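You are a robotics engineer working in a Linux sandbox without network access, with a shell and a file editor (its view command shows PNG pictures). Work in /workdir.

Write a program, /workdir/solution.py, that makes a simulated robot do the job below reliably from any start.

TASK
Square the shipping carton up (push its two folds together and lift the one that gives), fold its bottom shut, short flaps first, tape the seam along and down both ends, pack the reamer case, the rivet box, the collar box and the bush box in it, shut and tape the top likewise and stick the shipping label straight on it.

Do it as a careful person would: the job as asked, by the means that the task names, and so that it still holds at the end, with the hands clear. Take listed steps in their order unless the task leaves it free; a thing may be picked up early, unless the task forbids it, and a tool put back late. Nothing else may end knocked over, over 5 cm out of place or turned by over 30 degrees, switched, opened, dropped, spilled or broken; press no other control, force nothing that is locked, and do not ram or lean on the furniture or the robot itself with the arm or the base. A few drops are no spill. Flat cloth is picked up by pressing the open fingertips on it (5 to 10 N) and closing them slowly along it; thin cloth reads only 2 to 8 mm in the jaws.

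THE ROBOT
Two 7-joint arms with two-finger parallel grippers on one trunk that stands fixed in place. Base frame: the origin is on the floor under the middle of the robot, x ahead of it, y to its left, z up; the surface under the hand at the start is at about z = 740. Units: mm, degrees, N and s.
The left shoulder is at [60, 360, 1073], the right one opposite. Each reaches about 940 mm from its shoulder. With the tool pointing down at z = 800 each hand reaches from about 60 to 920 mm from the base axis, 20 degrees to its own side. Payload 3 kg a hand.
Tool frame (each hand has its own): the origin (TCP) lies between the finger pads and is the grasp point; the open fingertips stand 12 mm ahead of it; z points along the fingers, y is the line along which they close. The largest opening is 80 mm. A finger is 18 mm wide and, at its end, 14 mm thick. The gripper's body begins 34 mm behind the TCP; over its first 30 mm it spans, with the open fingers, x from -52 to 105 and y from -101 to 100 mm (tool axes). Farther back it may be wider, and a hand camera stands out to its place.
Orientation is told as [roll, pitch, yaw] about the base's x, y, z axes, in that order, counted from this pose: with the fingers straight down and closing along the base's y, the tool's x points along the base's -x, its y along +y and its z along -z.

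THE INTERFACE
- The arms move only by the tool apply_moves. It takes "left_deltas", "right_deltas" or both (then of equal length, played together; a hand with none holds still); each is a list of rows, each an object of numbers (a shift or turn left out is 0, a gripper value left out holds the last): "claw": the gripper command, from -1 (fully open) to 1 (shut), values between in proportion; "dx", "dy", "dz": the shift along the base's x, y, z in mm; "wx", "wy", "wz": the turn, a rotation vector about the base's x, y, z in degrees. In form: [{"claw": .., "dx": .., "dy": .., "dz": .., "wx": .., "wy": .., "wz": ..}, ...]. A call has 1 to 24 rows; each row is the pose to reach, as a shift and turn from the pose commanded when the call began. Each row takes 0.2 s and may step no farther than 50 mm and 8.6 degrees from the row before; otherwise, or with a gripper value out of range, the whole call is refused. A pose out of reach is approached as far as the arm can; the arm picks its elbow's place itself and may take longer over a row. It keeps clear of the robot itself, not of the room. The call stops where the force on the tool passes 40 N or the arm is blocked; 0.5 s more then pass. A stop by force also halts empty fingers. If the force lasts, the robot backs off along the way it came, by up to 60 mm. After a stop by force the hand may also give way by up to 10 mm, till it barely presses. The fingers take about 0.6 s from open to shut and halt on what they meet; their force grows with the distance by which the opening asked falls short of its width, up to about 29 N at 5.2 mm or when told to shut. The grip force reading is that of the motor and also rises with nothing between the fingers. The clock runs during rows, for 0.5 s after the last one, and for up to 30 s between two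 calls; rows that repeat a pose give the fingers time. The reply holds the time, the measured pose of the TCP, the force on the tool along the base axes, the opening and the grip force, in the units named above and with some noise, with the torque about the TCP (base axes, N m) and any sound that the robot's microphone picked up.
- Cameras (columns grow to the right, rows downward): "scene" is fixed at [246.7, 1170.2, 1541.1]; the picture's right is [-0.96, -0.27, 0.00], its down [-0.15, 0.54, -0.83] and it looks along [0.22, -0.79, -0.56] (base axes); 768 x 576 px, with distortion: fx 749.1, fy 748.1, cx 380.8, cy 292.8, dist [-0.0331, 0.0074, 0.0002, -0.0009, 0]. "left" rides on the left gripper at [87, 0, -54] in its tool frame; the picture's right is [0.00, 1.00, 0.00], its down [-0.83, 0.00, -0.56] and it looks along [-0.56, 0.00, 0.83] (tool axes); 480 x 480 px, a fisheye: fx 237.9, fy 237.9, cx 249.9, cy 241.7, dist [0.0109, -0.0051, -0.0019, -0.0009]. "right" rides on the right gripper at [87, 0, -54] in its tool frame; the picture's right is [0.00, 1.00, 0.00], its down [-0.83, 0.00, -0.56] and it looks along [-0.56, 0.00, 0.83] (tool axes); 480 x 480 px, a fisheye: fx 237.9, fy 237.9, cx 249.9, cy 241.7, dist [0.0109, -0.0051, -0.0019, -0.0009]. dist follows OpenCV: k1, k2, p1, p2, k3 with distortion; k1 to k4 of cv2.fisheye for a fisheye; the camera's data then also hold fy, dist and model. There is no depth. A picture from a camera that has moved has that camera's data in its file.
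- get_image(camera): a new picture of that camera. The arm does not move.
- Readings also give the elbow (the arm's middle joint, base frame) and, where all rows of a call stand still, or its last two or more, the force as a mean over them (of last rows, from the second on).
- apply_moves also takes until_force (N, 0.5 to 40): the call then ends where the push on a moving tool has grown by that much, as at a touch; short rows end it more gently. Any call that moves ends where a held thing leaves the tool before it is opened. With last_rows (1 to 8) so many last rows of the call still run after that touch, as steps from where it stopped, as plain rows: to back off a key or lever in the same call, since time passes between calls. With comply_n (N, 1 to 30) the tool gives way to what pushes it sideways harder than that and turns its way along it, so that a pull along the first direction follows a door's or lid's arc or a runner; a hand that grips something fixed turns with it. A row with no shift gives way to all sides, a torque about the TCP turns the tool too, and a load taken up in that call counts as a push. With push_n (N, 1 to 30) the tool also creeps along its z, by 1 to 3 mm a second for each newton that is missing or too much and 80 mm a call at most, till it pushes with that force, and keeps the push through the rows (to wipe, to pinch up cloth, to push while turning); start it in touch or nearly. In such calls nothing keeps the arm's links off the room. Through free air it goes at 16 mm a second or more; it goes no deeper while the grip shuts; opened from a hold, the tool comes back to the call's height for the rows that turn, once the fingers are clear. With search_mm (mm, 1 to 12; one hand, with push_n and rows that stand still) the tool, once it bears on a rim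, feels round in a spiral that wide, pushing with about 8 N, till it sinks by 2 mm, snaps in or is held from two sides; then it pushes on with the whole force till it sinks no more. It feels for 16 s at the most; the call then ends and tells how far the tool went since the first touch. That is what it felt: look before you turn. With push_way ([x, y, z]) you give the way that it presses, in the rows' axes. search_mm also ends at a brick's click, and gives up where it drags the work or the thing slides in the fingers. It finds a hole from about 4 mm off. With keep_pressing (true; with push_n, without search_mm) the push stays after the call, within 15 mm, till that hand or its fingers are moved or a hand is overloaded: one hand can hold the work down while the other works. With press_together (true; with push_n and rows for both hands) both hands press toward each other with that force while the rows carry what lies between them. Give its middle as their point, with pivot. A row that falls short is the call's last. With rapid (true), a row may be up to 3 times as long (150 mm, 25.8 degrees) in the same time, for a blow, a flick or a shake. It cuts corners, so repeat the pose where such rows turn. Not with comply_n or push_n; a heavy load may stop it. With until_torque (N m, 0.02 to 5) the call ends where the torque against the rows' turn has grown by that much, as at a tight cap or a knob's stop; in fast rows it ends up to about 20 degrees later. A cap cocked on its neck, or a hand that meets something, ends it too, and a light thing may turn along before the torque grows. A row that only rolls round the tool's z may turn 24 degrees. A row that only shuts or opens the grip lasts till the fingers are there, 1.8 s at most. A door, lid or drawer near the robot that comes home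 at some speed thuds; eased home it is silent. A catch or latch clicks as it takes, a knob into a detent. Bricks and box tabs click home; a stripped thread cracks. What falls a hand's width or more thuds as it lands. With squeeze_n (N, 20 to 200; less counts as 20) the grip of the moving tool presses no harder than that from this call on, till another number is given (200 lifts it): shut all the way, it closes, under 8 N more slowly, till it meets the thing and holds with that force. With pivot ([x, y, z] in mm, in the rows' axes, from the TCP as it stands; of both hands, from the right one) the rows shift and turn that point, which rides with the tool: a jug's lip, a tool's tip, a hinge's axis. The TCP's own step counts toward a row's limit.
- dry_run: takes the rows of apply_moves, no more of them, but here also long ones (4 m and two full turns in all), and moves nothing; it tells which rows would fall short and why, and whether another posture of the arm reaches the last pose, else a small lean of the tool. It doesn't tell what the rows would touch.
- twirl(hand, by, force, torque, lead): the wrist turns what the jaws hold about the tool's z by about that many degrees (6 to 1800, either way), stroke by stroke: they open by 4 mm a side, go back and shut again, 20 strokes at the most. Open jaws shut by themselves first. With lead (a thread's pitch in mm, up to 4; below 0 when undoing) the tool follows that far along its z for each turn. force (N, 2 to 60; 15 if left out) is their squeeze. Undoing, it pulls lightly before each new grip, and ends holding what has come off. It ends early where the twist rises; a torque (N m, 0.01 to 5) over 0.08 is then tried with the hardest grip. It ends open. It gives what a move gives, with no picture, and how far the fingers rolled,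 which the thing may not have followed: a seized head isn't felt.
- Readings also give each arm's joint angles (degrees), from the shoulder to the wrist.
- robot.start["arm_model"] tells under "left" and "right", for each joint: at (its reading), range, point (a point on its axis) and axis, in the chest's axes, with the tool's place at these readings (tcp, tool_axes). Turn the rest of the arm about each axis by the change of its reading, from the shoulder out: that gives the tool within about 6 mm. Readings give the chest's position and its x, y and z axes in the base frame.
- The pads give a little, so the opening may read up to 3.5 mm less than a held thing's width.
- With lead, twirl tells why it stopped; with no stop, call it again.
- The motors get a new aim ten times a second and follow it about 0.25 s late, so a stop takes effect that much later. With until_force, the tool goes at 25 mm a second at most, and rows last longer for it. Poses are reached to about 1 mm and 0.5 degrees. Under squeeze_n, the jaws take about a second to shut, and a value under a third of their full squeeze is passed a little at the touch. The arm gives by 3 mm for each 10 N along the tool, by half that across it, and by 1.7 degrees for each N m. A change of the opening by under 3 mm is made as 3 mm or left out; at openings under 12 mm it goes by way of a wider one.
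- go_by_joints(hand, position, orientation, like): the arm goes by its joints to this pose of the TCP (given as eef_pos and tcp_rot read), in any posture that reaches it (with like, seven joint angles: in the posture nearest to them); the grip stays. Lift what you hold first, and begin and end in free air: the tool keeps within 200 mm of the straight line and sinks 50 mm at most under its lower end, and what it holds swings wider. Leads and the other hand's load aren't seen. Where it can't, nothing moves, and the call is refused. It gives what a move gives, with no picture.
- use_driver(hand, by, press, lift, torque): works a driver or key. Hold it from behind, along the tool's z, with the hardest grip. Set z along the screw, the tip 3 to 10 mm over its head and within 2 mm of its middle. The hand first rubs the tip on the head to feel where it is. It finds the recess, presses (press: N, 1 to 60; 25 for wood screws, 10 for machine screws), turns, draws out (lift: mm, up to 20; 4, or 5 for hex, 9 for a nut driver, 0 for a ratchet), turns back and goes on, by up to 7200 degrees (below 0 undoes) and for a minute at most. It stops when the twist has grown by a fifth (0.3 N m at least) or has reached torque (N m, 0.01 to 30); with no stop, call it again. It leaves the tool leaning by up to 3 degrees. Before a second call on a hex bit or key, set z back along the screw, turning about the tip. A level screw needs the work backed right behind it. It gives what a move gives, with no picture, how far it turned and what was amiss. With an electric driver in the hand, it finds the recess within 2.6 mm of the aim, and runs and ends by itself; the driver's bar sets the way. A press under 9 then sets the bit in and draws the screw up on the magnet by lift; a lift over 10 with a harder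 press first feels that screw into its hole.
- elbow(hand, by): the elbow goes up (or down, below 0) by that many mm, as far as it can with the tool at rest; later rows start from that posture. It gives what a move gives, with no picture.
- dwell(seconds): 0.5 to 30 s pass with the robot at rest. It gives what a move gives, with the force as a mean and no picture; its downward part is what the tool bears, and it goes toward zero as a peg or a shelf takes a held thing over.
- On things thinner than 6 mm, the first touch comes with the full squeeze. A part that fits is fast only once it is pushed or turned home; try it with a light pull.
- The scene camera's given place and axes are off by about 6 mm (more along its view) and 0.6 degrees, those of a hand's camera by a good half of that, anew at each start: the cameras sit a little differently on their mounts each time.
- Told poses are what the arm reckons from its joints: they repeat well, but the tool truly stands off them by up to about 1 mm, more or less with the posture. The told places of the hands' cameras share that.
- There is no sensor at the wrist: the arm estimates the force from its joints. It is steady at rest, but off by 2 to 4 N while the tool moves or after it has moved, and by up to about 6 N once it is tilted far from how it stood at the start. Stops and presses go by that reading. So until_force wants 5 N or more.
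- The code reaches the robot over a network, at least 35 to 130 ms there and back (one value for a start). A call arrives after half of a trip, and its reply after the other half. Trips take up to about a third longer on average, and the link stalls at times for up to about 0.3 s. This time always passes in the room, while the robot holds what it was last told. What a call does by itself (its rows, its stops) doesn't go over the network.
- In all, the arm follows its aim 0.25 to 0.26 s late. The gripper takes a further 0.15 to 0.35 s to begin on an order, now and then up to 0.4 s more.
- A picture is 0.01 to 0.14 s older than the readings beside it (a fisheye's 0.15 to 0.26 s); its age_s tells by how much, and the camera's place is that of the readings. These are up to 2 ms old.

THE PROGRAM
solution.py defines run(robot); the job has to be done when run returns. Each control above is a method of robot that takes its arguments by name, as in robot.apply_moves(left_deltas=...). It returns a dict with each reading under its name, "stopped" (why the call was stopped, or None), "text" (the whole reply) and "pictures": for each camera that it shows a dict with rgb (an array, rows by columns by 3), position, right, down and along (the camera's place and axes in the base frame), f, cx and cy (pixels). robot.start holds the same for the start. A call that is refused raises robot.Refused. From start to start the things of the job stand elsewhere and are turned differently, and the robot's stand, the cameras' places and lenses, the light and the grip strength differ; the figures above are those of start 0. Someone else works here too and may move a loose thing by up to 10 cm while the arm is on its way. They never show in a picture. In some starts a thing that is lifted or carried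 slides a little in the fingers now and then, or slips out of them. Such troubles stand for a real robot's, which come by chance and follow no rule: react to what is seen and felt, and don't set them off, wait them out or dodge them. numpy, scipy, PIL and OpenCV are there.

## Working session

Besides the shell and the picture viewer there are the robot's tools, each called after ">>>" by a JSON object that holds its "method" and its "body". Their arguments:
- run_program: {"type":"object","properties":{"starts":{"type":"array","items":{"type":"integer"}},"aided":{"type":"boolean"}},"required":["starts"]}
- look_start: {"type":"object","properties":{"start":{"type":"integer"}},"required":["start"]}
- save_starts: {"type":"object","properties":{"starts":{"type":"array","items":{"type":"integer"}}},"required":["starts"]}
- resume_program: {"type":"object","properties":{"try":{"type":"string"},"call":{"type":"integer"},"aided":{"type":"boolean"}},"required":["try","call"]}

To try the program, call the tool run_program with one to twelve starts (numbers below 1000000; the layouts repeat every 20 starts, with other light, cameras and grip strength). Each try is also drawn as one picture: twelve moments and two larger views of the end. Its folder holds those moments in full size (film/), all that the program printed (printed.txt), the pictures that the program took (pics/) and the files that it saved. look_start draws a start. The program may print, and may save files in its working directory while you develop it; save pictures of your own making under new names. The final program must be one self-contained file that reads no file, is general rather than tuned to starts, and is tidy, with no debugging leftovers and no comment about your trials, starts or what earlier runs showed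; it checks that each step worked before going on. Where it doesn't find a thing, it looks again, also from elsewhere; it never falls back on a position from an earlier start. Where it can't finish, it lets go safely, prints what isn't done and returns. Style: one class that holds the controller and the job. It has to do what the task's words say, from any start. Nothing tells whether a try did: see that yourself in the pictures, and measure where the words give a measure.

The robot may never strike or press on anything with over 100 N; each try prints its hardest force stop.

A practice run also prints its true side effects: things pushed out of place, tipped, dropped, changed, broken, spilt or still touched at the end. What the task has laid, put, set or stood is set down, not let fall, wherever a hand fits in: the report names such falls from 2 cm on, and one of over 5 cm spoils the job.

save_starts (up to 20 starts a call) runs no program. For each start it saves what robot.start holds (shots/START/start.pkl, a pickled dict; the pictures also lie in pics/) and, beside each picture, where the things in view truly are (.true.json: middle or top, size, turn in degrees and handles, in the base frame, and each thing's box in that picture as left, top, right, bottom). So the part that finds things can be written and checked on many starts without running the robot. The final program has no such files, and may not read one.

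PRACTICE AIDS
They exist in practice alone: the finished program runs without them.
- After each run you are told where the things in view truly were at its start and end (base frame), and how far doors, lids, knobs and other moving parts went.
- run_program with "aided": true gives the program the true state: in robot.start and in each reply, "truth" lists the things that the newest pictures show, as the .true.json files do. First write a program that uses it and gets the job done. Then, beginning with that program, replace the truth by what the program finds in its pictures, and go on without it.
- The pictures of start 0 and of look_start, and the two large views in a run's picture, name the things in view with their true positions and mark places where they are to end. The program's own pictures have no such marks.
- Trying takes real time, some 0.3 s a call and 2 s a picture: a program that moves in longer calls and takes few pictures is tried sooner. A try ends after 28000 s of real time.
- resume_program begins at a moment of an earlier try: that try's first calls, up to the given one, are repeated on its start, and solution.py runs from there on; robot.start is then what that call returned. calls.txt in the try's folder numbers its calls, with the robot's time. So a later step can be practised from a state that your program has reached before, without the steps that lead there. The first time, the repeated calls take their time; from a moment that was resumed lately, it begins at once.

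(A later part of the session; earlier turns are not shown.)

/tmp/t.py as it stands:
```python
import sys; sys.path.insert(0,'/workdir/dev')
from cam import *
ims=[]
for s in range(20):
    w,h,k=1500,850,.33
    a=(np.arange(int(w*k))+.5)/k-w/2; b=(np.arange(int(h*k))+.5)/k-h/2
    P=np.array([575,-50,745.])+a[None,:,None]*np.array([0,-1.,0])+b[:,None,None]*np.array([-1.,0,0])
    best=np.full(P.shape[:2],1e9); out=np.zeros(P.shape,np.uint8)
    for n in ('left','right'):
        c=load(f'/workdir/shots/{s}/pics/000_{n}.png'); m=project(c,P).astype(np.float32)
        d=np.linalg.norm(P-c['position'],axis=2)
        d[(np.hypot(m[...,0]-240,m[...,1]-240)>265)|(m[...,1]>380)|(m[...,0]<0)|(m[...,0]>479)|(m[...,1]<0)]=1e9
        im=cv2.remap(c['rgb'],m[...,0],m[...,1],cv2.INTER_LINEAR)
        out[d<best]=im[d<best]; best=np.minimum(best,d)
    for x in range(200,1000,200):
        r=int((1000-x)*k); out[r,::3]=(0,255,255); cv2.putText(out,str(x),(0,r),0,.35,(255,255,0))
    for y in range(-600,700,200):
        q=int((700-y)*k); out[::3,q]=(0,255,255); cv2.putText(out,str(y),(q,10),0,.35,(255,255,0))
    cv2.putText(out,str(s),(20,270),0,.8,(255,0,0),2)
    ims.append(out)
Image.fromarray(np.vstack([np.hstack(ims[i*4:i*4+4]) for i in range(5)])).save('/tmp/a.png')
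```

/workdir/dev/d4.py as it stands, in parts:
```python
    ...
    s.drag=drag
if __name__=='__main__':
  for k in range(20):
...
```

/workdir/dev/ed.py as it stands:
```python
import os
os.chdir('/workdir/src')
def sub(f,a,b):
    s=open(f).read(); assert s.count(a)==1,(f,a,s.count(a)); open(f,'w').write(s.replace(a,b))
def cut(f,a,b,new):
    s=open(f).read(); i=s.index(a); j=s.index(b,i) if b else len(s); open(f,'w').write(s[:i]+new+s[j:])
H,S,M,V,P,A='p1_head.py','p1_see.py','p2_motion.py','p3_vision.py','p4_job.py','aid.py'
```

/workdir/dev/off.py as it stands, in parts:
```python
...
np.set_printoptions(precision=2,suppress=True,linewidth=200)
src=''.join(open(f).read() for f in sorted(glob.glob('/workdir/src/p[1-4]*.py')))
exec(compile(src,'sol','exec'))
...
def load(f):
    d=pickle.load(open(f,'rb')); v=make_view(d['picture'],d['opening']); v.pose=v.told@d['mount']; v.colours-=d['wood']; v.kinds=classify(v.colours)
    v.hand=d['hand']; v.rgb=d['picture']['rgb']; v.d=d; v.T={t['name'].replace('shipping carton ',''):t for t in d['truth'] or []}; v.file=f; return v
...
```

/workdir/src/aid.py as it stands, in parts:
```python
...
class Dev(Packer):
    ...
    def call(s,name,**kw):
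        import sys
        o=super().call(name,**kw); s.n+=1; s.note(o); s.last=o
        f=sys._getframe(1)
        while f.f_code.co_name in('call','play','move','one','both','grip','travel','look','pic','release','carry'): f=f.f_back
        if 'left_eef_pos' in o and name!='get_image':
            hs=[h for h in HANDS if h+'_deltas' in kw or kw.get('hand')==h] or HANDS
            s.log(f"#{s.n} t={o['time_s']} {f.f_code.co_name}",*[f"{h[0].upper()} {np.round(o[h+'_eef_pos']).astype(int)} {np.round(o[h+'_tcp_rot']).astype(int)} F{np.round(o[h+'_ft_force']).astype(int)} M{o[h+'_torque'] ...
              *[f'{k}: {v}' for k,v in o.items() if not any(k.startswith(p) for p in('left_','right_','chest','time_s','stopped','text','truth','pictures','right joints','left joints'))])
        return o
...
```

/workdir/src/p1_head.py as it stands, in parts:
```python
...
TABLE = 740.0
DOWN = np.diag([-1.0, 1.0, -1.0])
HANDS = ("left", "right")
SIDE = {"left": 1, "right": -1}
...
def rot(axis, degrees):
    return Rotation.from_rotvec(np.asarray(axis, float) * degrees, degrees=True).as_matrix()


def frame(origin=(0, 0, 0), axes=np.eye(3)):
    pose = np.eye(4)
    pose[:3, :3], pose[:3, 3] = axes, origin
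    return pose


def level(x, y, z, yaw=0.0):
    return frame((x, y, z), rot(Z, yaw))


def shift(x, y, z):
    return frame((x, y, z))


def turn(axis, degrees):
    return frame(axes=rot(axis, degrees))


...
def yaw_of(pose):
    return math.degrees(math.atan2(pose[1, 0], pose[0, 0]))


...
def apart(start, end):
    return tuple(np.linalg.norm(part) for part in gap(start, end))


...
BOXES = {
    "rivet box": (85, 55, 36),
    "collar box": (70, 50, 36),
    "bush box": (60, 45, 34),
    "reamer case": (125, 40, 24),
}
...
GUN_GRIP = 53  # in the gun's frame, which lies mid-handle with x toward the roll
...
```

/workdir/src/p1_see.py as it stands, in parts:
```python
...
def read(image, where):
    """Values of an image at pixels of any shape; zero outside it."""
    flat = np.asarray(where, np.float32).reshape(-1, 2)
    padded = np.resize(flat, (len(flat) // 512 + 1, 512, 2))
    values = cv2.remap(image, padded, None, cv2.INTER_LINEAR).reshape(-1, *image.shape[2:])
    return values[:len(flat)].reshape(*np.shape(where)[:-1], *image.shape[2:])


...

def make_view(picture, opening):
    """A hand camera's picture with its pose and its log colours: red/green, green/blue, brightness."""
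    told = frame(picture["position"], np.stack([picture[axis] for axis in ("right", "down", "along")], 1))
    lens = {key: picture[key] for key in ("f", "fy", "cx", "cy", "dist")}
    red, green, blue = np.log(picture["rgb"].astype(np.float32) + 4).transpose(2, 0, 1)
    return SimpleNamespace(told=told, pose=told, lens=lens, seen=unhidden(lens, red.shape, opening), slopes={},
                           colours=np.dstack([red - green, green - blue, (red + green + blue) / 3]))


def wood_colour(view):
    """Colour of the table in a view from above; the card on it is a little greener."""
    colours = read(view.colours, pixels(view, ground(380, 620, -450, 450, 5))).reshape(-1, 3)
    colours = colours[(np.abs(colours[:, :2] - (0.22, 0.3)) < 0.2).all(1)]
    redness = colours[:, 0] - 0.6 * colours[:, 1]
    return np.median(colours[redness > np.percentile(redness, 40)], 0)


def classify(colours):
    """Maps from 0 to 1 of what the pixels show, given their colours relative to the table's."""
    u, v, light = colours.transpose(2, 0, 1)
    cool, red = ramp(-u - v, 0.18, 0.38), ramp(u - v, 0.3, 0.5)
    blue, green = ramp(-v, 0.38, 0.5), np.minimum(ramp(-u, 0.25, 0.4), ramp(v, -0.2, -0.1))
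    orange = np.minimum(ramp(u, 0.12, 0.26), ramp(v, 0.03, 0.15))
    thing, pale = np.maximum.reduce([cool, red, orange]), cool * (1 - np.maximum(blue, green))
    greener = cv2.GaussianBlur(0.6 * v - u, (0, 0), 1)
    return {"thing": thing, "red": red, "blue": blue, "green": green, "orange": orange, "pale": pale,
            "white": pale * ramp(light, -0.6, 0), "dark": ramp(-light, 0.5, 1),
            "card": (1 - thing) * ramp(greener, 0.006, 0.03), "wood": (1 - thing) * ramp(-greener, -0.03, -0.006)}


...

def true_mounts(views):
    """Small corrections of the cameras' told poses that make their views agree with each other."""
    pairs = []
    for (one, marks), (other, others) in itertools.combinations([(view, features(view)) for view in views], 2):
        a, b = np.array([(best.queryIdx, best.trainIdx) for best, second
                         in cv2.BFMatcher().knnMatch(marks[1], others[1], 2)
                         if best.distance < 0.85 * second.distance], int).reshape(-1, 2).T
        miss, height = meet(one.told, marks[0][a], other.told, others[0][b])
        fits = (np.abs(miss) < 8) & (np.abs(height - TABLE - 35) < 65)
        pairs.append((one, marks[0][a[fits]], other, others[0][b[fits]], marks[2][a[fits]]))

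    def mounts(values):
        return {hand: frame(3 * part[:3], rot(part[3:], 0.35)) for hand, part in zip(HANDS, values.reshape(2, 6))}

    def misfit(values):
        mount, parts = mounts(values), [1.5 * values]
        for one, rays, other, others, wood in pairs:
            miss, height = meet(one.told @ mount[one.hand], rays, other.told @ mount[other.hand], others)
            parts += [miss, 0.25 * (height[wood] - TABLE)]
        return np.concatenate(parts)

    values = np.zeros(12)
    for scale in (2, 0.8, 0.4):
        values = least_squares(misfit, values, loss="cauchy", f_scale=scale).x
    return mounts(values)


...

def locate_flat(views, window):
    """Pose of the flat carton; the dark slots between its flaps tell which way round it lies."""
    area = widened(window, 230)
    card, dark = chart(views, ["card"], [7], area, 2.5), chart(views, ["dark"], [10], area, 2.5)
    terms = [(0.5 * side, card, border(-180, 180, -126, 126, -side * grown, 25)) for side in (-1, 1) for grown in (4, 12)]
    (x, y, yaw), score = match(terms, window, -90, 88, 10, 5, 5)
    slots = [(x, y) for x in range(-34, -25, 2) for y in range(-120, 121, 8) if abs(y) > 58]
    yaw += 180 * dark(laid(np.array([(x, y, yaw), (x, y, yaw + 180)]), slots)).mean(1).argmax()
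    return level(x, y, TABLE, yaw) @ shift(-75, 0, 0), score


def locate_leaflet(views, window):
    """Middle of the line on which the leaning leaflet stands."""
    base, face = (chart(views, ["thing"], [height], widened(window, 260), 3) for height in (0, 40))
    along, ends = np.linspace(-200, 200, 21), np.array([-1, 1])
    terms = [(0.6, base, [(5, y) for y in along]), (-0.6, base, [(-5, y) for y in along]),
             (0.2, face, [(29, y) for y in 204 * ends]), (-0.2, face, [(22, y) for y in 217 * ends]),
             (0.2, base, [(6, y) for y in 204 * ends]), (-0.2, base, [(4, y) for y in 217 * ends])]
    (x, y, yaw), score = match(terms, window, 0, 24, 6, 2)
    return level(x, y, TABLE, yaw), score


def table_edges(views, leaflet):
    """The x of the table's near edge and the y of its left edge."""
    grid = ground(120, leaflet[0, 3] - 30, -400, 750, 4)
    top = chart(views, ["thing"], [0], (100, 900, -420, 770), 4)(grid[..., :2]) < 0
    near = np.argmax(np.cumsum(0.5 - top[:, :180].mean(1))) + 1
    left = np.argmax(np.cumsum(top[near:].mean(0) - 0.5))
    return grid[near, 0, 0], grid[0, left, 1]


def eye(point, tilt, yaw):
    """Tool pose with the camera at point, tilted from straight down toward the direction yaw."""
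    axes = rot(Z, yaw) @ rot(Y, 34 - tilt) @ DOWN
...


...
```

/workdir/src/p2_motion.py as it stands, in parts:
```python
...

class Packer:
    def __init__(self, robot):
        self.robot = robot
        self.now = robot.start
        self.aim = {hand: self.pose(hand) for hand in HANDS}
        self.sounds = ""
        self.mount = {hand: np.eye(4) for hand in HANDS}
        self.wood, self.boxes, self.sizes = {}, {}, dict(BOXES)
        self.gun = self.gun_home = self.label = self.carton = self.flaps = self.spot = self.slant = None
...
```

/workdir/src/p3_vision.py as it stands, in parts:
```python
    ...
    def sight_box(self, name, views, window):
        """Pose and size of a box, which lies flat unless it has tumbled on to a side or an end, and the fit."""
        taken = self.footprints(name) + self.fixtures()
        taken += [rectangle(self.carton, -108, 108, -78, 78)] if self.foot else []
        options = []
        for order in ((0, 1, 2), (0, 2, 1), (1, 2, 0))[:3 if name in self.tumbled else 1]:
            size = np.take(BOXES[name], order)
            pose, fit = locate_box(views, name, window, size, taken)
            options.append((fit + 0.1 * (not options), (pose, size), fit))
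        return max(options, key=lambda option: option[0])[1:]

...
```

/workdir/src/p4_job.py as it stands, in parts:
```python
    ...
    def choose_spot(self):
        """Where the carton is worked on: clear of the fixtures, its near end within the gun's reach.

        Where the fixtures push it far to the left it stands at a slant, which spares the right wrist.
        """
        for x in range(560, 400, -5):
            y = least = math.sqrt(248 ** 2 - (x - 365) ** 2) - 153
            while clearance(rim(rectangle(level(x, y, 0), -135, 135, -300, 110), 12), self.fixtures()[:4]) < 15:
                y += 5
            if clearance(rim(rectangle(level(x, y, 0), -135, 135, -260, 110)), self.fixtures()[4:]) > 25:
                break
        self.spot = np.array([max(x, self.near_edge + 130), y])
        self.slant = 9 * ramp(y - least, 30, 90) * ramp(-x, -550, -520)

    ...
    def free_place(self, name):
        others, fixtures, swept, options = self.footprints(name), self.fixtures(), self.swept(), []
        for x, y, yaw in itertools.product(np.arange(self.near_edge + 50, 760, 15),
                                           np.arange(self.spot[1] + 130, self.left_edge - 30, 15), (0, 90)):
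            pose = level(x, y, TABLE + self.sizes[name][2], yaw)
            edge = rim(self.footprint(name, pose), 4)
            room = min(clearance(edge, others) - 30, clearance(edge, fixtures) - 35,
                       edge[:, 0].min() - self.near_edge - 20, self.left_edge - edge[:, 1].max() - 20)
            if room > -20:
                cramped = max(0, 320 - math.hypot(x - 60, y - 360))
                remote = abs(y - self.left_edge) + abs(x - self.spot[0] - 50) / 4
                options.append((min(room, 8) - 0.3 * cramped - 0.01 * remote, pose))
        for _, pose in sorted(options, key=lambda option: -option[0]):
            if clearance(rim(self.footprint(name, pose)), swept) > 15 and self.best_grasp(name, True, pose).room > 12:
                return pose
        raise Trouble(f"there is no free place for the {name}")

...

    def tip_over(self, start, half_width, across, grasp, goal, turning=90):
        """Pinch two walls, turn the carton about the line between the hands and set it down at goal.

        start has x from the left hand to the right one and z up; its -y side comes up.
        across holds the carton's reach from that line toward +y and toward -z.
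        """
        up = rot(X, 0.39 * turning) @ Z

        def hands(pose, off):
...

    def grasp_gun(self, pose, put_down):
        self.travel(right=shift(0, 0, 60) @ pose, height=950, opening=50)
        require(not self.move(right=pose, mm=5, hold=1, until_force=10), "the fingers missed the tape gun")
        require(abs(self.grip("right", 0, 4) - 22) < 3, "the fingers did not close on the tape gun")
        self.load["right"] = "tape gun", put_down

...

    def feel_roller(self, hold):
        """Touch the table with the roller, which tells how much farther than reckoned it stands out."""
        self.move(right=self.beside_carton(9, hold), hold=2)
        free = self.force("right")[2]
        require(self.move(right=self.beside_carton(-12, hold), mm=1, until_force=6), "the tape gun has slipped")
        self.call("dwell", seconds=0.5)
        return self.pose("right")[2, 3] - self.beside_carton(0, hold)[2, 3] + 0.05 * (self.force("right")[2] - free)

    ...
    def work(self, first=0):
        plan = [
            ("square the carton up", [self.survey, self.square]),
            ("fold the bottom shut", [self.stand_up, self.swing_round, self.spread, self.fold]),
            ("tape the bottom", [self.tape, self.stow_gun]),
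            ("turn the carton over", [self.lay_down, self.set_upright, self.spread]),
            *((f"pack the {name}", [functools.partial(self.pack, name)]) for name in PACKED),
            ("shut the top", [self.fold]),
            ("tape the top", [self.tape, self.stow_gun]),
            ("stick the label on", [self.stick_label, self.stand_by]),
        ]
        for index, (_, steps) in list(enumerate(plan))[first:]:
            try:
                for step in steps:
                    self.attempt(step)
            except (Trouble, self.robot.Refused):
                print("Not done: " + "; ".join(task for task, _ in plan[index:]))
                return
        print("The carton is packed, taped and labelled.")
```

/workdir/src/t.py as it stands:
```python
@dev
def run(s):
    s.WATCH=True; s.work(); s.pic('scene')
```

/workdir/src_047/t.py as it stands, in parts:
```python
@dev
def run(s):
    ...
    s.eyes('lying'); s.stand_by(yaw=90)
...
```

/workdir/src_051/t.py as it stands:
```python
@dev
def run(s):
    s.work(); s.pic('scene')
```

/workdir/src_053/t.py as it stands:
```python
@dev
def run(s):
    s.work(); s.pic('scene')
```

>>> {"method": "run_program", "body": {"starts": [41,23,48,40], "aided": true}}

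```text
start 41: the program ran to its end; ended at 24 s after 12 calls; force stops 0; side effects: none; picture: runs/057_start41/film.png
truly, at the start (base frame, mm): shipping carton middle [405.0, 57.0, 742.0], turned -107.0 degrees; reamer case middle [430.0, 303.0, 752.0], turned 146.0 degrees; shipping carton inside top [362.0, 70.0, 818.0], turned -107.0 degrees; rivet box middle [280.0, 281.0, 758.0], turned -52.0 degrees; collar box middle [592.0, 346.0, 758.0], turned 5.0 degrees; bush box middle [379.0, 450.0, 757.0], turned -23.0 degrees; shipping label middle [756.0, -206.0, 815.0], turned -83.0 degrees; shipping carton back wall middle [361.0, -87.0, 751.0], turned to 178.0 degrees (shut 90.0, open 0.0); shipping carton back top flap middle [446.0, -113.0, 751.0], turned to 0.0 degrees (shut 90.0, open 0.0); shipping carton back bottom flap middle [276.0, -61.0, 751.0], turned to 0.0 degrees (shut 90.0, open 0.0); shipping carton front top flap middle [490.0, 31.0, 742.0], turned to 0.0 degrees (shut 90.0, open 0.0); shipping carton left wall middle [413.0, 85.0, 748.0], turned to 2.0 degrees (shut 90.0, open 0.0); shipping carton left top flap middle [495.0, 61.0, 748.0], turned to 0.0 degrees (shut 90.0, open 0.0); shipping carton right bottom flap middle [271.0, -91.0, 744.0], turned to -0.0 degrees (shut 90.0, open 0.0); shipping carton front bottom flap middle [320.0, 82.0, 742.0], turned to 0.0 degrees (shut 90.0, open 0.0); shipping carton left bottom flap middle [332.0, 110.0, 748.0], turned to 0.0 degrees (shut 90.0, open 0.0)
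truly, at the end (base frame, mm): shipping carton middle [405.0, 57.0, 742.0], turned -107.0 degrees; reamer case middle [430.0, 303.0, 752.0], turned 146.0 degrees; shipping carton inside top [362.0, 70.0, 818.0], turned -107.0 degrees; rivet box middle [280.0, 281.0, 758.0], turned -52.0 degrees; collar box middle [592.0, 346.0, 758.0], turned 5.0 degrees; bush box middle [379.0, 450.0, 757.0], turned -23.0 degrees; shipping label middle [756.0, -206.0, 815.0], turned -83.0 degrees; red tape gun middle [515.0, -232.0, 769.0], turned 7.0 degrees; shipping carton back top flap middle [446.0, -113.0, 751.0], turned to 0.0 degrees (shut 90.0, open 0.0); shipping carton back wall middle [361.0, -87.0, 751.0], turned to 178.0 degrees (shut 90.0, open 0.0); shipping carton front top flap middle [490.0, 31.0, 742.0], turned to 0.0 degrees (shut 90.0, open 0.0); shipping carton right bottom flap middle [271.0, -91.0, 744.0], turned to -0.0 degrees (shut 90.0, open 0.0); shipping carton back bottom flap middle [276.0, -61.0, 751.0], turned to 0.0 degrees (shut 90.0, open 0.0); shipping carton left top flap middle [495.0, 61.0, 748.0], turned to 0.0 degrees (shut 90.0, open 0.0); red tray middle [547.0, 750.0, 757.0], turned -90.0 degrees; shipping carton left wall middle [413.0, 85.0, 748.0], turned to 2.0 degrees (shut 90.0, open 0.0)
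truly, parts that move: shipping carton back wall turns from 90 (shut) to 0 (open) degrees: 178 at the start, 178 to 178 on the way, 178 at the end; shipping carton back top flap turns from 90 (shut) to 0 (open) degrees: 0 at the start, 0 to 0 on the way, 0 at the end; shipping carton back bottom flap turns from 90 (shut) to 0 (open) degrees: 0 at the start, 0 to 0 on the way, 0 at the end; shipping carton front top flap turns from 90 (shut) to 0 (open) degrees: 0 at the start, 0 to 0 on the way, 0 at the end; shipping carton left wall turns from 90 (shut) to 0 (open) degrees: 2 at the start, 2 to 2 on the way, 2 at the end; shipping carton left top flap turns from 90 (shut) to 0 (open) degrees: 0 at the start, 0 to 0 on the way, 0 at the end; shipping carton right bottom flap turns from 90 (shut) to 0 (open) degrees: -0 at the start, -0 to -0 on the way, -0 at the end; shipping carton front bottom flap turns from 90 (shut) to 0 (open) degrees: 0 at the start, 0 to 0 on the way, 0 at the end

start 23: the program ran to its end; ended at 24 s after 12 calls; force stops 0; side effects: none; picture: runs/057_start23/film.png
truly, at the start (base frame, mm): shipping carton middle [402.0, 20.0, 742.0], turned -90.0 degrees; reamer case middle [592.0, 120.0, 752.0], turned 67.0 degrees; shipping carton inside top [357.0, 20.0, 818.0], turned -90.0 degrees; rivet box middle [389.0, 286.0, 758.0], turned -100.0 degrees; collar box middle [243.0, 345.0, 758.0], turned -82.0 degrees; bush box middle [592.0, 274.0, 757.0], turned 96.0 degrees; shipping label middle [627.0, -335.0, 815.0], turned -90.0 degrees; shipping carton back top flap middle [491.0, -130.0, 751.0], turned to 0.0 degrees (shut 90.0, open 0.0); shipping carton back wall middle [402.0, -130.0, 751.0],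 turned to 178.0 degrees (shut 90.0, open 0.0); shipping carton front top flap middle [491.0, 20.0, 742.0], turned to 0.0 degrees (shut 90.0, open 0.0); shipping carton left top flap middle [487.0, 50.0, 748.0], turned to 0.0 degrees (shut 90.0, open 0.0); shipping carton back bottom flap middle [313.0, -130.0, 751.0], turned to 0.0 degrees (shut 90.0, open 0.0); shipping carton left wall middle [402.0, 50.0, 748.0], turned to 2.0 degrees (shut 90.0, open 0.0); label feeder middle [653.0, -335.0, 777.0], turned -90.0 degrees; leaflet middle [781.0, 15.0, 873.0], turned -90.0 degrees; shipping carton front bottom flap middle [313.0, 20.0, 742.0], turned to 0.0 degrees (shut 90.0, open 0.0)
truly, at the end (base frame, mm): shipping carton middle [402.0, 20.0, 742.0], turned -90.0 degrees; reamer case middle [592.0, 120.0, 752.0], turned 67.0 degrees; shipping carton inside top [357.0, 20.0, 818.0], turned -90.0 degrees; rivet box middle [389.0, 286.0, 758.0], turned -100.0 degrees; collar box middle [243.0, 345.0, 758.0], turned -82.0 degrees; bush box middle [592.0, 274.0, 757.0], turned 96.0 degrees; shipping label middle [627.0, -335.0, 815.0], turned -90.0 degrees; red tape gun middle [411.0, -425.0, 769.0], turned 0.0 degrees; label feeder middle [653.0, -335.0, 777.0], turned -90.0 degrees; shipping carton back top flap middle [491.0, -130.0, 751.0], turned to 0.0 degrees (shut 90.0, open 0.0); shipping carton back wall middle [402.0, -130.0, 751.0], turned to 178.0 degrees (shut 90.0, open 0.0); shipping carton right bottom flap middle [317.0, -160.0, 744.0], turned to -0.0 degrees (shut 90.0, open 0.0); shipping carton back bottom flap middle [313.0, -130.0, 751.0], turned to 0.0 degrees (shut 90.0, open 0.0); red tray middle [547.0, 650.0, 757.0], turned -90.0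 degrees; green tray middle [342.0, 653.0, 757.0], turned -90.0 degrees; shipping carton front top flap middle [491.0, 20.0, 742.0], turned to 0.0 degrees (shut 90.0, open 0.0)
truly, parts that move: shipping carton back top flap turns from 90 (shut) to 0 (open) degrees: 0 at the start, 0 to 0 on the way, 0 at the end; shipping carton back wall turns from 90 (shut) to 0 (open) degrees: 178 at the start, 178 to 178 on the way, 178 at the end; shipping carton front top flap turns from 90 (shut) to 0 (open) degrees: 0 at the start, 0 to 0 on the way, 0 at the end; shipping carton left top flap turns from 90 (shut) to 0 (open) degrees: 0 at the start, 0 to 0 on the way, 0 at the end; shipping carton back bottom flap turns from 90 (shut) to 0 (open) degrees: 0 at the start, 0 to 0 on the way, 0 at the end; shipping carton left wall turns from 90 (shut) to 0 (open) degrees: 2 at the start, 2 to 2 on the way, 2 at the end; shipping carton front bottom flap turns from 90 (shut) to 0 (open) degrees: 0 at the start, 0 to 0 on the way, 0 at the end; shipping carton left bottom flap turns from 90 (shut) to 0 (open) degrees: 0 at the start, 0 to 0 on the way, 0 at the end

start 48: the program ran to its end; ended at 24 s after 12 calls; force stops 0; side effects: none; picture: runs/057_start48/film.png
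truly, at the start (base frame, mm): shipping carton middle [409.0, -21.0, 742.0], turned -1.0 degrees; reamer case middle [549.0, 213.0, 752.0], turned 46.0 degrees; shipping carton inside top [408.0, -66.0, 818.0], turned -1.0 degrees; rivet box middle [367.0, 171.0, 758.0], turned 75.0 degrees; collar box middle [485.0, 438.0, 758.0], turned -164.0 degrees; bush box middle [439.0, 277.0, 757.0], turned -52.0 degrees; shipping label middle [677.0, -275.0, 815.0], turned -101.0 degrees; label feeder middle [702.0, -280.0, 777.0], turned -101.0 degrees; shipping carton back bottom flap middle [556.0, -113.0, 751.0], turned to 0.0 degrees (shut 90.0, open 0.0); leaflet middle [780.0, 52.0, 873.0], turned -88.0 degrees; shipping carton back wall middle [558.0, -25.0, 751.0], turned to 178.0 degrees (shut 90.0, open 0.0); shipping carton back top flap middle [561.0, 64.0, 751.0], turned to 0.0 degrees (shut 90.0, open 0.0); shipping carton right top flap middle [591.0, 60.0, 744.0], turned to -0.0 degrees (shut 90.0, open 0.0); red tape gun middle [439.0, -386.0, 769.0], turned 12.0 degrees; shipping carton front bottom flap middle [407.0, -110.0, 742.0], turned to 0.0 degrees (shut 90.0, open 0.0); shipping carton left bottom flap middle [377.0, -105.0, 748.0], turned to 0.0 degrees (shut 90.0, open 0.0)
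truly, at the end (base frame, mm): shipping carton middle [409.0, -21.0, 742.0], turned -1.0 degrees; reamer case middle [549.0, 213.0, 752.0], turned 46.0 degrees; shipping carton inside top [408.0, -66.0, 818.0], turned -1.0 degrees; rivet box middle [367.0, 171.0, 758.0], turned 75.0 degrees; collar box middle [485.0, 438.0, 758.0], turned -164.0 degrees; bush box middle [439.0, 277.0, 757.0], turned -52.0 degrees; shipping label middle [677.0, -275.0, 815.0], turned -101.0 degrees; red tape gun middle [439.0, -386.0, 769.0], turned 12.0 degrees; shipping carton back bottom flap middle [556.0, -113.0, 751.0], turned to 0.0 degrees (shut 90.0, open 0.0); shipping carton front bottom flap middle [407.0, -110.0, 742.0], turned to 0.0 degrees (shut 90.0, open 0.0); shipping carton left bottom flap middle [377.0, -105.0, 748.0], turned to 0.0 degrees (shut 90.0, open 0.0); label feeder middle [702.0, -280.0, 777.0], turned -101.0 degrees; shipping carton back wall middle [558.0, -25.0, 751.0], turned to 178.0 degrees (shut 90.0, open 0.0); shipping carton left wall middle [379.0, -20.0, 748.0], turned to 2.0 degrees (shut 90.0, open 0.0); red tray middle [547.0, 700.0, 757.0], turned -90.0 degrees; green tray middle [342.0, 703.0, 757.0], turned -90.0 degrees
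truly, parts that move: shipping carton back bottom flap turns from 90 (shut) to 0 (open) degrees: 0 at the start, 0 to 0 on the way, 0 at the end; shipping carton back wall turns from 90 (shut) to 0 (open) degrees: 178 at the start, 178 to 178 on the way, 178 at the end; shipping carton back top flap turns from 90 (shut) to 0 (open) degrees: 0 at the start, 0 to 0 on the way, 0 at the end; shipping carton right top flap turns from 90 (shut) to 0 (open) degrees: -0 at the start, -0 to -0 on the way, -0 at the end; shipping carton front bottom flap turns from 90 (shut) to 0 (open) degrees: 0 at the start, 0 to 0 on the way, 0 at the end; shipping carton left bottom flap turns from 90 (shut) to 0 (open) degrees: 0 at the start, 0 to 0 on the way, 0 at the end; shipping carton front top flap turns from 90 (shut) to 0 (open) degrees: 0 at the start, 0 to 0 on the way, 0 at the end; shipping carton left top flap turns from 90 (shut) to 0 (open) degrees: 0 at the start, 0 to 0 on the way, 0 at the end

start 40: the program ran to its end; ended at 23 s after 12 calls; force stops 0; side effects: none; picture: runs/057_start40/film.png
truly, at the start (base frame, mm): shipping carton middle [502.0, 198.0, 742.0], turned -80.0 degrees; reamer case middle [762.0, 32.0, 752.0], turned -178.0 degrees; shipping carton inside top [459.0, 190.0, 818.0], turned -80.0 degrees; rivet box middle [483.0, 490.0, 758.0], turned 35.0 degrees; collar box middle [728.0, 250.0, 758.0], turned 88.0 degrees; bush box middle [656.0, 422.0, 757.0], turned 131.0 degrees; shipping label middle [786.0, -208.0, 815.0], turned -75.0 degrees; shipping carton right wall middle [535.0, 20.0, 744.0], turned to 2.0 degrees (shut 90.0, open 0.0); shipping carton back wall middle [529.0, 50.0, 751.0], turned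 to 178.0 degrees (shut 90.0, open 0.0); shipping carton right top flap middle [618.0, 36.0, 744.0], turned to -0.0 degrees (shut 90.0, open 0.0); shipping carton back top flap middle [617.0, 66.0, 751.0], turned to 0.0 degrees (shut 90.0, open 0.0); shipping carton right bottom flap middle [451.0, 5.0, 744.0], turned to -0.0 degrees (shut 90.0, open 0.0); shipping carton back bottom flap middle [442.0, 34.0, 751.0], turned to 0.0 degrees (shut 90.0, open 0.0); red tape gun middle [553.0, -261.0, 769.0], turned 18.0 degrees; shipping carton front top flap middle [590.0, 214.0, 742.0], turned to 0.0 degrees (shut 90.0, open 0.0); shipping carton left wall middle [497.0, 227.0, 748.0], turned to 2.0 degrees (shut 90.0, open 0.0)
truly, at the end (base frame, mm): shipping carton middle [502.0, 198.0, 742.0], turned -80.0 degrees; reamer case middle [762.0, 32.0, 752.0], turned -178.0 degrees; shipping carton inside top [459.0, 190.0, 818.0], turned -80.0 degrees; rivet box middle [483.0, 490.0, 758.0], turned 35.0 degrees; collar box middle [728.0, 250.0, 758.0], turned 88.0 degrees; bush box middle [656.0, 422.0, 757.0], turned 131.0 degrees; shipping label middle [786.0, -208.0, 815.0], turned -75.0 degrees; red tape gun middle [553.0, -261.0, 769.0], turned 18.0 degrees; shipping carton right bottom flap middle [451.0, 5.0, 744.0], turned to -0.0 degrees (shut 90.0, open 0.0); shipping carton right wall middle [535.0, 20.0, 744.0], turned to 2.0 degrees (shut 90.0, open 0.0); shipping carton back bottom flap middle [442.0, 34.0, 751.0], turned to 0.0 degrees (shut 90.0, open 0.0); shipping carton back wall middle [529.0, 50.0, 751.0], turned to 178.0 degrees (shut 90.0, open 0.0); shipping carton left wall middle [497.0, 227.0, 748.0], turned to 2.0 degrees (shut 90.0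, open 0.0); shipping carton left top flap middle [581.0, 242.0, 748.0], turned to 0.0 degrees (shut 90.0, open 0.0); green tray middle [492.0, 753.0, 757.0], turned -90.0 degrees; shipping carton right top flap middle [618.0, 36.0, 744.0], turned to -0.0 degrees (shut 90.0, open 0.0)
truly, parts that move: shipping carton right wall turns from 90 (shut) to 0 (open) degrees: 2 at the start, 2 to 2 on the way, 2 at the end; shipping carton back wall turns from 90 (shut) to 0 (open) degrees: 178 at the start, 178 to 178 on the way, 178 at the end; shipping carton right top flap turns from 90 (shut) to 0 (open) degrees: -0 at the start, -0 to -0 on the way, -0 at the end; shipping carton back top flap turns from 90 (shut) to 0 (open) degrees: 0 at the start, 0 to 0 on the way, 0 at the end; shipping carton right bottom flap turns from 90 (shut) to 0 (open) degrees: -0 at the start, -0 to -0 on the way, -0 at the end; shipping carton back bottom flap turns from 90 (shut) to 0 (open) degrees: 0 at the start, 0 to 0 on the way, 0 at the end; shipping carton front top flap turns from 90 (shut) to 0 (open) degrees: 0 at the start, 0 to 0 on the way, 0 at the end; shipping carton left wall turns from 90 (shut) to 0 (open) degrees: 2 at the start, 2 to 2 on the way, 2 at the end
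```

```bash
cd /workdir; tail -12 runs/057_start41/log.txt | cut -c1-200
```

```text
    ~~~~~~~~~~~~~~^^
  File "solution.py", line 895, in make_room
    blocking = [name for name in self.boxes if self.in_the_way(name)]
                                               ~~~~~~~~~~~~~~~^^^^^^
  File "solution.py", line 886, in in_the_way
    return clearance(rim(self.footprint(name)), self.swept()) < 8 or self.best_grasp(name, True).room < 4
                                                                     ~~~~~~~~~~~~~~~^^^^^^^^^^^^
  File "solution.py", line 927, in best_grasp
    grips = [(1, offset) for offset in (0, -8, 8, -16, 16)] + [(0, 0)] * (size[0] <= 70)
                                                              ~~~~~~~~~^~~~~~~~~~~~~~~~~
TypeError: can't multiply sequence by non-int of type 'numpy.bool'
```

```bash
cd /workdir/dev; cat > e5.py <<'E'
from ed import *
sub(V,"size = np.take(BOXES[name], order)","size = tuple(BOXES[name][axis] for axis in order)")
E
python3 e5.py; cat > fuzz.py <<'E'
"""fake robot with random faults; reports exceptions and lines never run"""
import sys,glob,pickle,random,traceback,io,contextlib as cl,copy,numpy as np
src=''.join(open(f).read() for f in sorted(glob.glob('/workdir/src/p[1-4]*.py'))); G={}
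open('/tmp/sol.py','w').write(src); code=compile(src,'/tmp/sol.py','exec'); exec(code,G); globals().update({k:v for k,v in G.items() if not k.startswith('__')})
D=pickle.load(open('/workdir/dev/scenes.pkl','rb')); hit=set()
mon=sys.monitoring; mon.use_tool_id(1,'c')
def line(c,n):
    if c.co_filename=='/tmp/sol.py': hit.add(n)
    return mon.DISABLE
mon.register_callback(1,mon.events.LINE,line); mon.set_events(1,mon.events.LINE)
class Refused(Exception): pass
class Robot:
    Refused=Refused
    def __init__(s,p):
        s.p=p; s.T={'left':frame((412,342,1057),DOWN),'right':frame((588,13,1084),DOWN)}; s.o={h:80. for h in HANDS}; s.n=0; s.start=s.reply(); s.f=0
    def reply(s,stopped=None):
        s.n+=1; r=dict(stopped=stopped,text='',heard=random.choice(['','snap']),pictures={h:None for h in HANDS})
        for h in HANDS:
            r.update({h+'_eef_pos':s.T[h][:3,3].tolist(),h+'_tcp_rot':Rotation.from_matrix(s.T[h][:3,:3]@DOWN).as_euler('xyz',degrees=True).tolist(),h+'_opening':s.o[h],h+'_grip_force':0,h+'_torque':[0,0,0],
              h+'_ft_force':[0,(s.n%3)*9*SIDE[h]*(1 if random.random()<.9 else -1) if 0 else 0,0],h+'_joint angles':[0,0,random.choice([0,50]),0,0,0,0],h+'_elbow':[0,0,random.choice([1300,1380])]})
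        if getattr(s,'pinch',0): r['left_ft_force']=[0,9,0]; r['right_ft_force']=[0,-9,0]
        return r
    def apply_moves(s,until_force=None,**k):
        f=sys._getframe(1); names=[]
        while f: names.append(f.f_code.co_name); L=f.f_locals if f.f_code.co_name in('pick','tip_over') else locals().get('L'); f=f.f_back
        s.pinch='tip_over' in names and 'free' in L and random.random()>s.p
        import json; json.dumps(k)
        for h in HANDS:
            rows=k.get(h+'_deltas')
            if not rows: continue
            assert 1<=len(rows)<=24; last=np.zeros(6)
            for r in rows:
                v=np.array([r[a] for a in('dx','dy','dz','wx','wy','wz')]); assert np.isfinite(v).all()
                assert np.linalg.norm(v[:3]-last[:3])<=50.001 and apart(frame(axes=rot(last[3:],1)),frame(axes=rot(v[3:],1)))[1]<=8.601,(names,v,last); last=v; assert -1<=r.get('claw',0)<=1
            s.T[h]=frame(s.T[h][:3,3]+v[:3],rot(v[3:],1)@s.T[h][:3,:3])
            if 'claw' in r:
                s.o[h]=40*(1-r['claw'])
                if s.o[h]==0 and random.random()>s.p: s.o[h]=L['grasp'].span if 'pick' in names else 22 if 'grasp_gun' in names else 0
        if random.random()<s.p/12:
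            if random.random()<.5: s.o={h:0 for h in HANDS}
            return s.reply('stopped in row 1: the held thing left the tool; x')
        if until_force and (any(n in names for n in('feel_roller','drag','lower'))!=(random.random()<s.p/2)): return s.reply('the force changed by as much as was asked; x')
        return s.reply()
    def get_image(s,camera): return s.reply()
    def dwell(s,seconds): return s.reply()
    def elbow(s,hand,by): float(by); return s.reply()
    def go_by_joints(s,hand,position,orientation,like):
        if random.random()<s.p: raise Refused('no')
        s.T[hand]=frame(position,Rotation.from_euler('xyz',orientation,degrees=True).as_matrix()@DOWN); return s.reply()
def trial(k,p):
    d=copy.deepcopy(D[k]); R=Robot(p); s=Packer(R); bad=lambda q=1:random.random()<p*q
    jog=lambda T,q=1:level(*(T[:2,3]+np.random.uniform(-70,70,2)),T[2,3],yaw_of(T)+random.uniform(-30,30)) if bad(q) else T
    G['make_view']=lambda *a:SimpleNamespace(told=np.eye(4),colours=np.zeros(3)); G['wood_colour']=lambda v:0; G['classify']=lambda c:0
    G['true_mounts']=lambda v:{h:np.eye(4) for h in HANDS}; G['table_edges']=lambda *a:(d['near_edge'],d['left_edge'])
    fit=lambda:0.1 if bad() else .8
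    G['locate_leaflet']=lambda *a:(d['leaflet'],fit()); G['locate_flat']=lambda *a:(jog(d['carton'] if s.carton is None else s.carton),fit())
    def box(v,name,w,size,taken):
        T=jog(s.boxes.get(name,d['boxes'][name]),.5); return level(*T[:2,3],TABLE+size[2],yaw_of(T)),fit()*(1 if size==BOXES[name] else random.uniform(0,1.5))
    def gun(*a):
        T=d['gun'] if s.gun is None else s.gun
        if 'tape gun' in s.tumbled and bad(3): T=level(random.uniform(350,650),random.uniform(-450,-150),769,random.uniform(-180,180))@turn(X,random.choice([0,180]))
        return jog(T,.5),fit()
    def label(v,w,h=75,f=.3):
        if h!=75: return s.carton,fit()
        return (d['label'],fit()) if w[1]-w[0]>50 else (d['label'],.9-fit())
    G.update(locate_box=box,locate_gun=gun,locate_label=label,held_at=lambda *a:(random.choice([20,-30]) if bad() else GUN_GRIP,40+random.random()),taped_share=lambda *a:1-bad(),seen_inside=lambda *a:400*bad(3),
      locate_carton=lambda v,g,foot,e,*a:(g@shift(30,0,0) if bad() else g,np.array(e,float)+40*bad(.5),0.,fit()))
    out=io.StringIO()
    with cl.redirect_stdout(out): s.work()
    return R.n,out.getvalue().splitlines()
if __name__=='__main__':
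    n=int(sys.argv[1]); seen=set(); done=0
    for i in range(n):
        random.seed(i); np.random.seed(i)
        try: c,o=trial(i%20,0 if i==0 else random.choice([.03,.08,.15])); done+=o[-1].startswith('The carton'); i or print(c,o); seen|={l for l in o if 'Error' in l}
        except Exception:
            t=traceback.format_exc()
            if t[-120:] not in seen: seen.add(t[-120:]); print(i,t[-900:])
    print('done',done,'of',n,[x for x in seen if x.startswith('Trouble')])
    def lines(c):
        yield from(l for _,_,l in c.co_lines() if l and l!=c.co_firstlineno)
        for k in c.co_consts:
            if hasattr(k,'co_lines'): yield from lines(k)
    L=src.split('\n'); a=next(i for i,l in enumerate(L) if l.startswith('class Packer'))
    cls=next(k for k in code.co_consts if getattr(k,'co_name','')=='Packer')
    for l in sorted({l for k in cls.co_consts if hasattr(k,'co_lines') for l in lines(k)}-hit): print('not run',l,L[l-1].strip()[:90])
E
time python3 fuzz.py 24
```

```text
347 ['The carton is packed, taped and labelled.']
done 22 of 24 []
not run 900 raise Trouble("the boxes could not be moved out of the way")
not run 917 raise Trouble(f"there is no free place for the {name}")
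not run 966 raise Trouble(f"the {name} does not stay in one place")
not run 997 box, options = self.boxes[name], []
not run 998 for angle, distance in itertools.product(range(0, 360, 20), (50, 90, 130)):
not run 999 way = rot(Z, angle) @ X
not run 1000 poses = [leaning(way, 32, box[:3, 3] + (10 + step) * way) for step in np.linspace(0, dista
not run 1001 goal = frame(distance * way) @ box
not run 1002 edge = np.concatenate([rim(self.footprint(name, blend(box, goal, share))) for share in (0.
not run 1003 room = min(self.room(poses + raised(poses, 15) + descent(poses[-1]), 20, name),
not run 1004 clearance(edge, self.footprints(name) + self.fixtures()),
not run 1005 edge[:, 0].min() - self.near_edge, self.left_edge - edge[:, 1].max(),
not run 1006 self.reach("left", poses + descent(poses[-1])))
not run 1007 options.append((min(room, 10), room, poses, goal, distance))
not run 1008 options = sorted(options, key=lambda option: -option[0])[:16]
not run 1009 _, room, poses, goal, _ = max(options, key=lambda option: 3 * option[0] - option[4] / 20
not run 1010 + min(self.best_grasp(name, False, option[3]).room, 25))
not run 1011 require(room > -6, f"there is no room to get at the {name}")
not run 1012 self.carry(shift(0, 0, 150) @ poses[-1], opening=80, hold=1)
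not run 1013 self.find_box(name, self.look("left"), good=0.25)
not run 1014 if apart(box, self.boxes[name])[0] < 12:
not run 1015 self.move(left=raised([poses[-1], poses[0]], 15), opening=20, mm=25)
not run 1016 require(self.move(left=shift(0, 0, -12) @ poses[0], mm=2, until_force=7), f"the fingers mi
not run 1017 self.move(left=self.aim["left"], hold=3, push_n=9, push_way=[0, 0, -1])
not run 1018 self.move(left=frame(goal[:3, 3] - box[:3, 3]) @ self.aim["left"], mm=10, push_n=9, push_w
not run 1019 self.aim["left"] = self.pose("left")
not run 1020 self.move(left=raised(poses[-1:], 20) + raised(poses[-1:], 150), opening=20, hold=1)
not run 1021 self.boxes[name] = goal
not run 1027 self.drag(name)
not run 1059 raise Trouble("the flat carton could not be slid to the working spot")
not run 1284 raise Trouble("the tape gun does not stay in one place")
not run 1332 self.move(right=frame(above[:3, 3], self.aim["right"][:3, :3]))
not run 1354 raise Trouble("the tape gun could not be put back")
not run 1562 self.one(hand, shift(0, 0, TABLE + 15 - self.aim[hand][2, 3]) @ self.aim[hand], mm=5, unti
real	1m41.469s
user	1m41.411s
sys	0m0.063s
```

```bash
cd /workdir/src; ./mk t.py
```

```text
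(no output)
```

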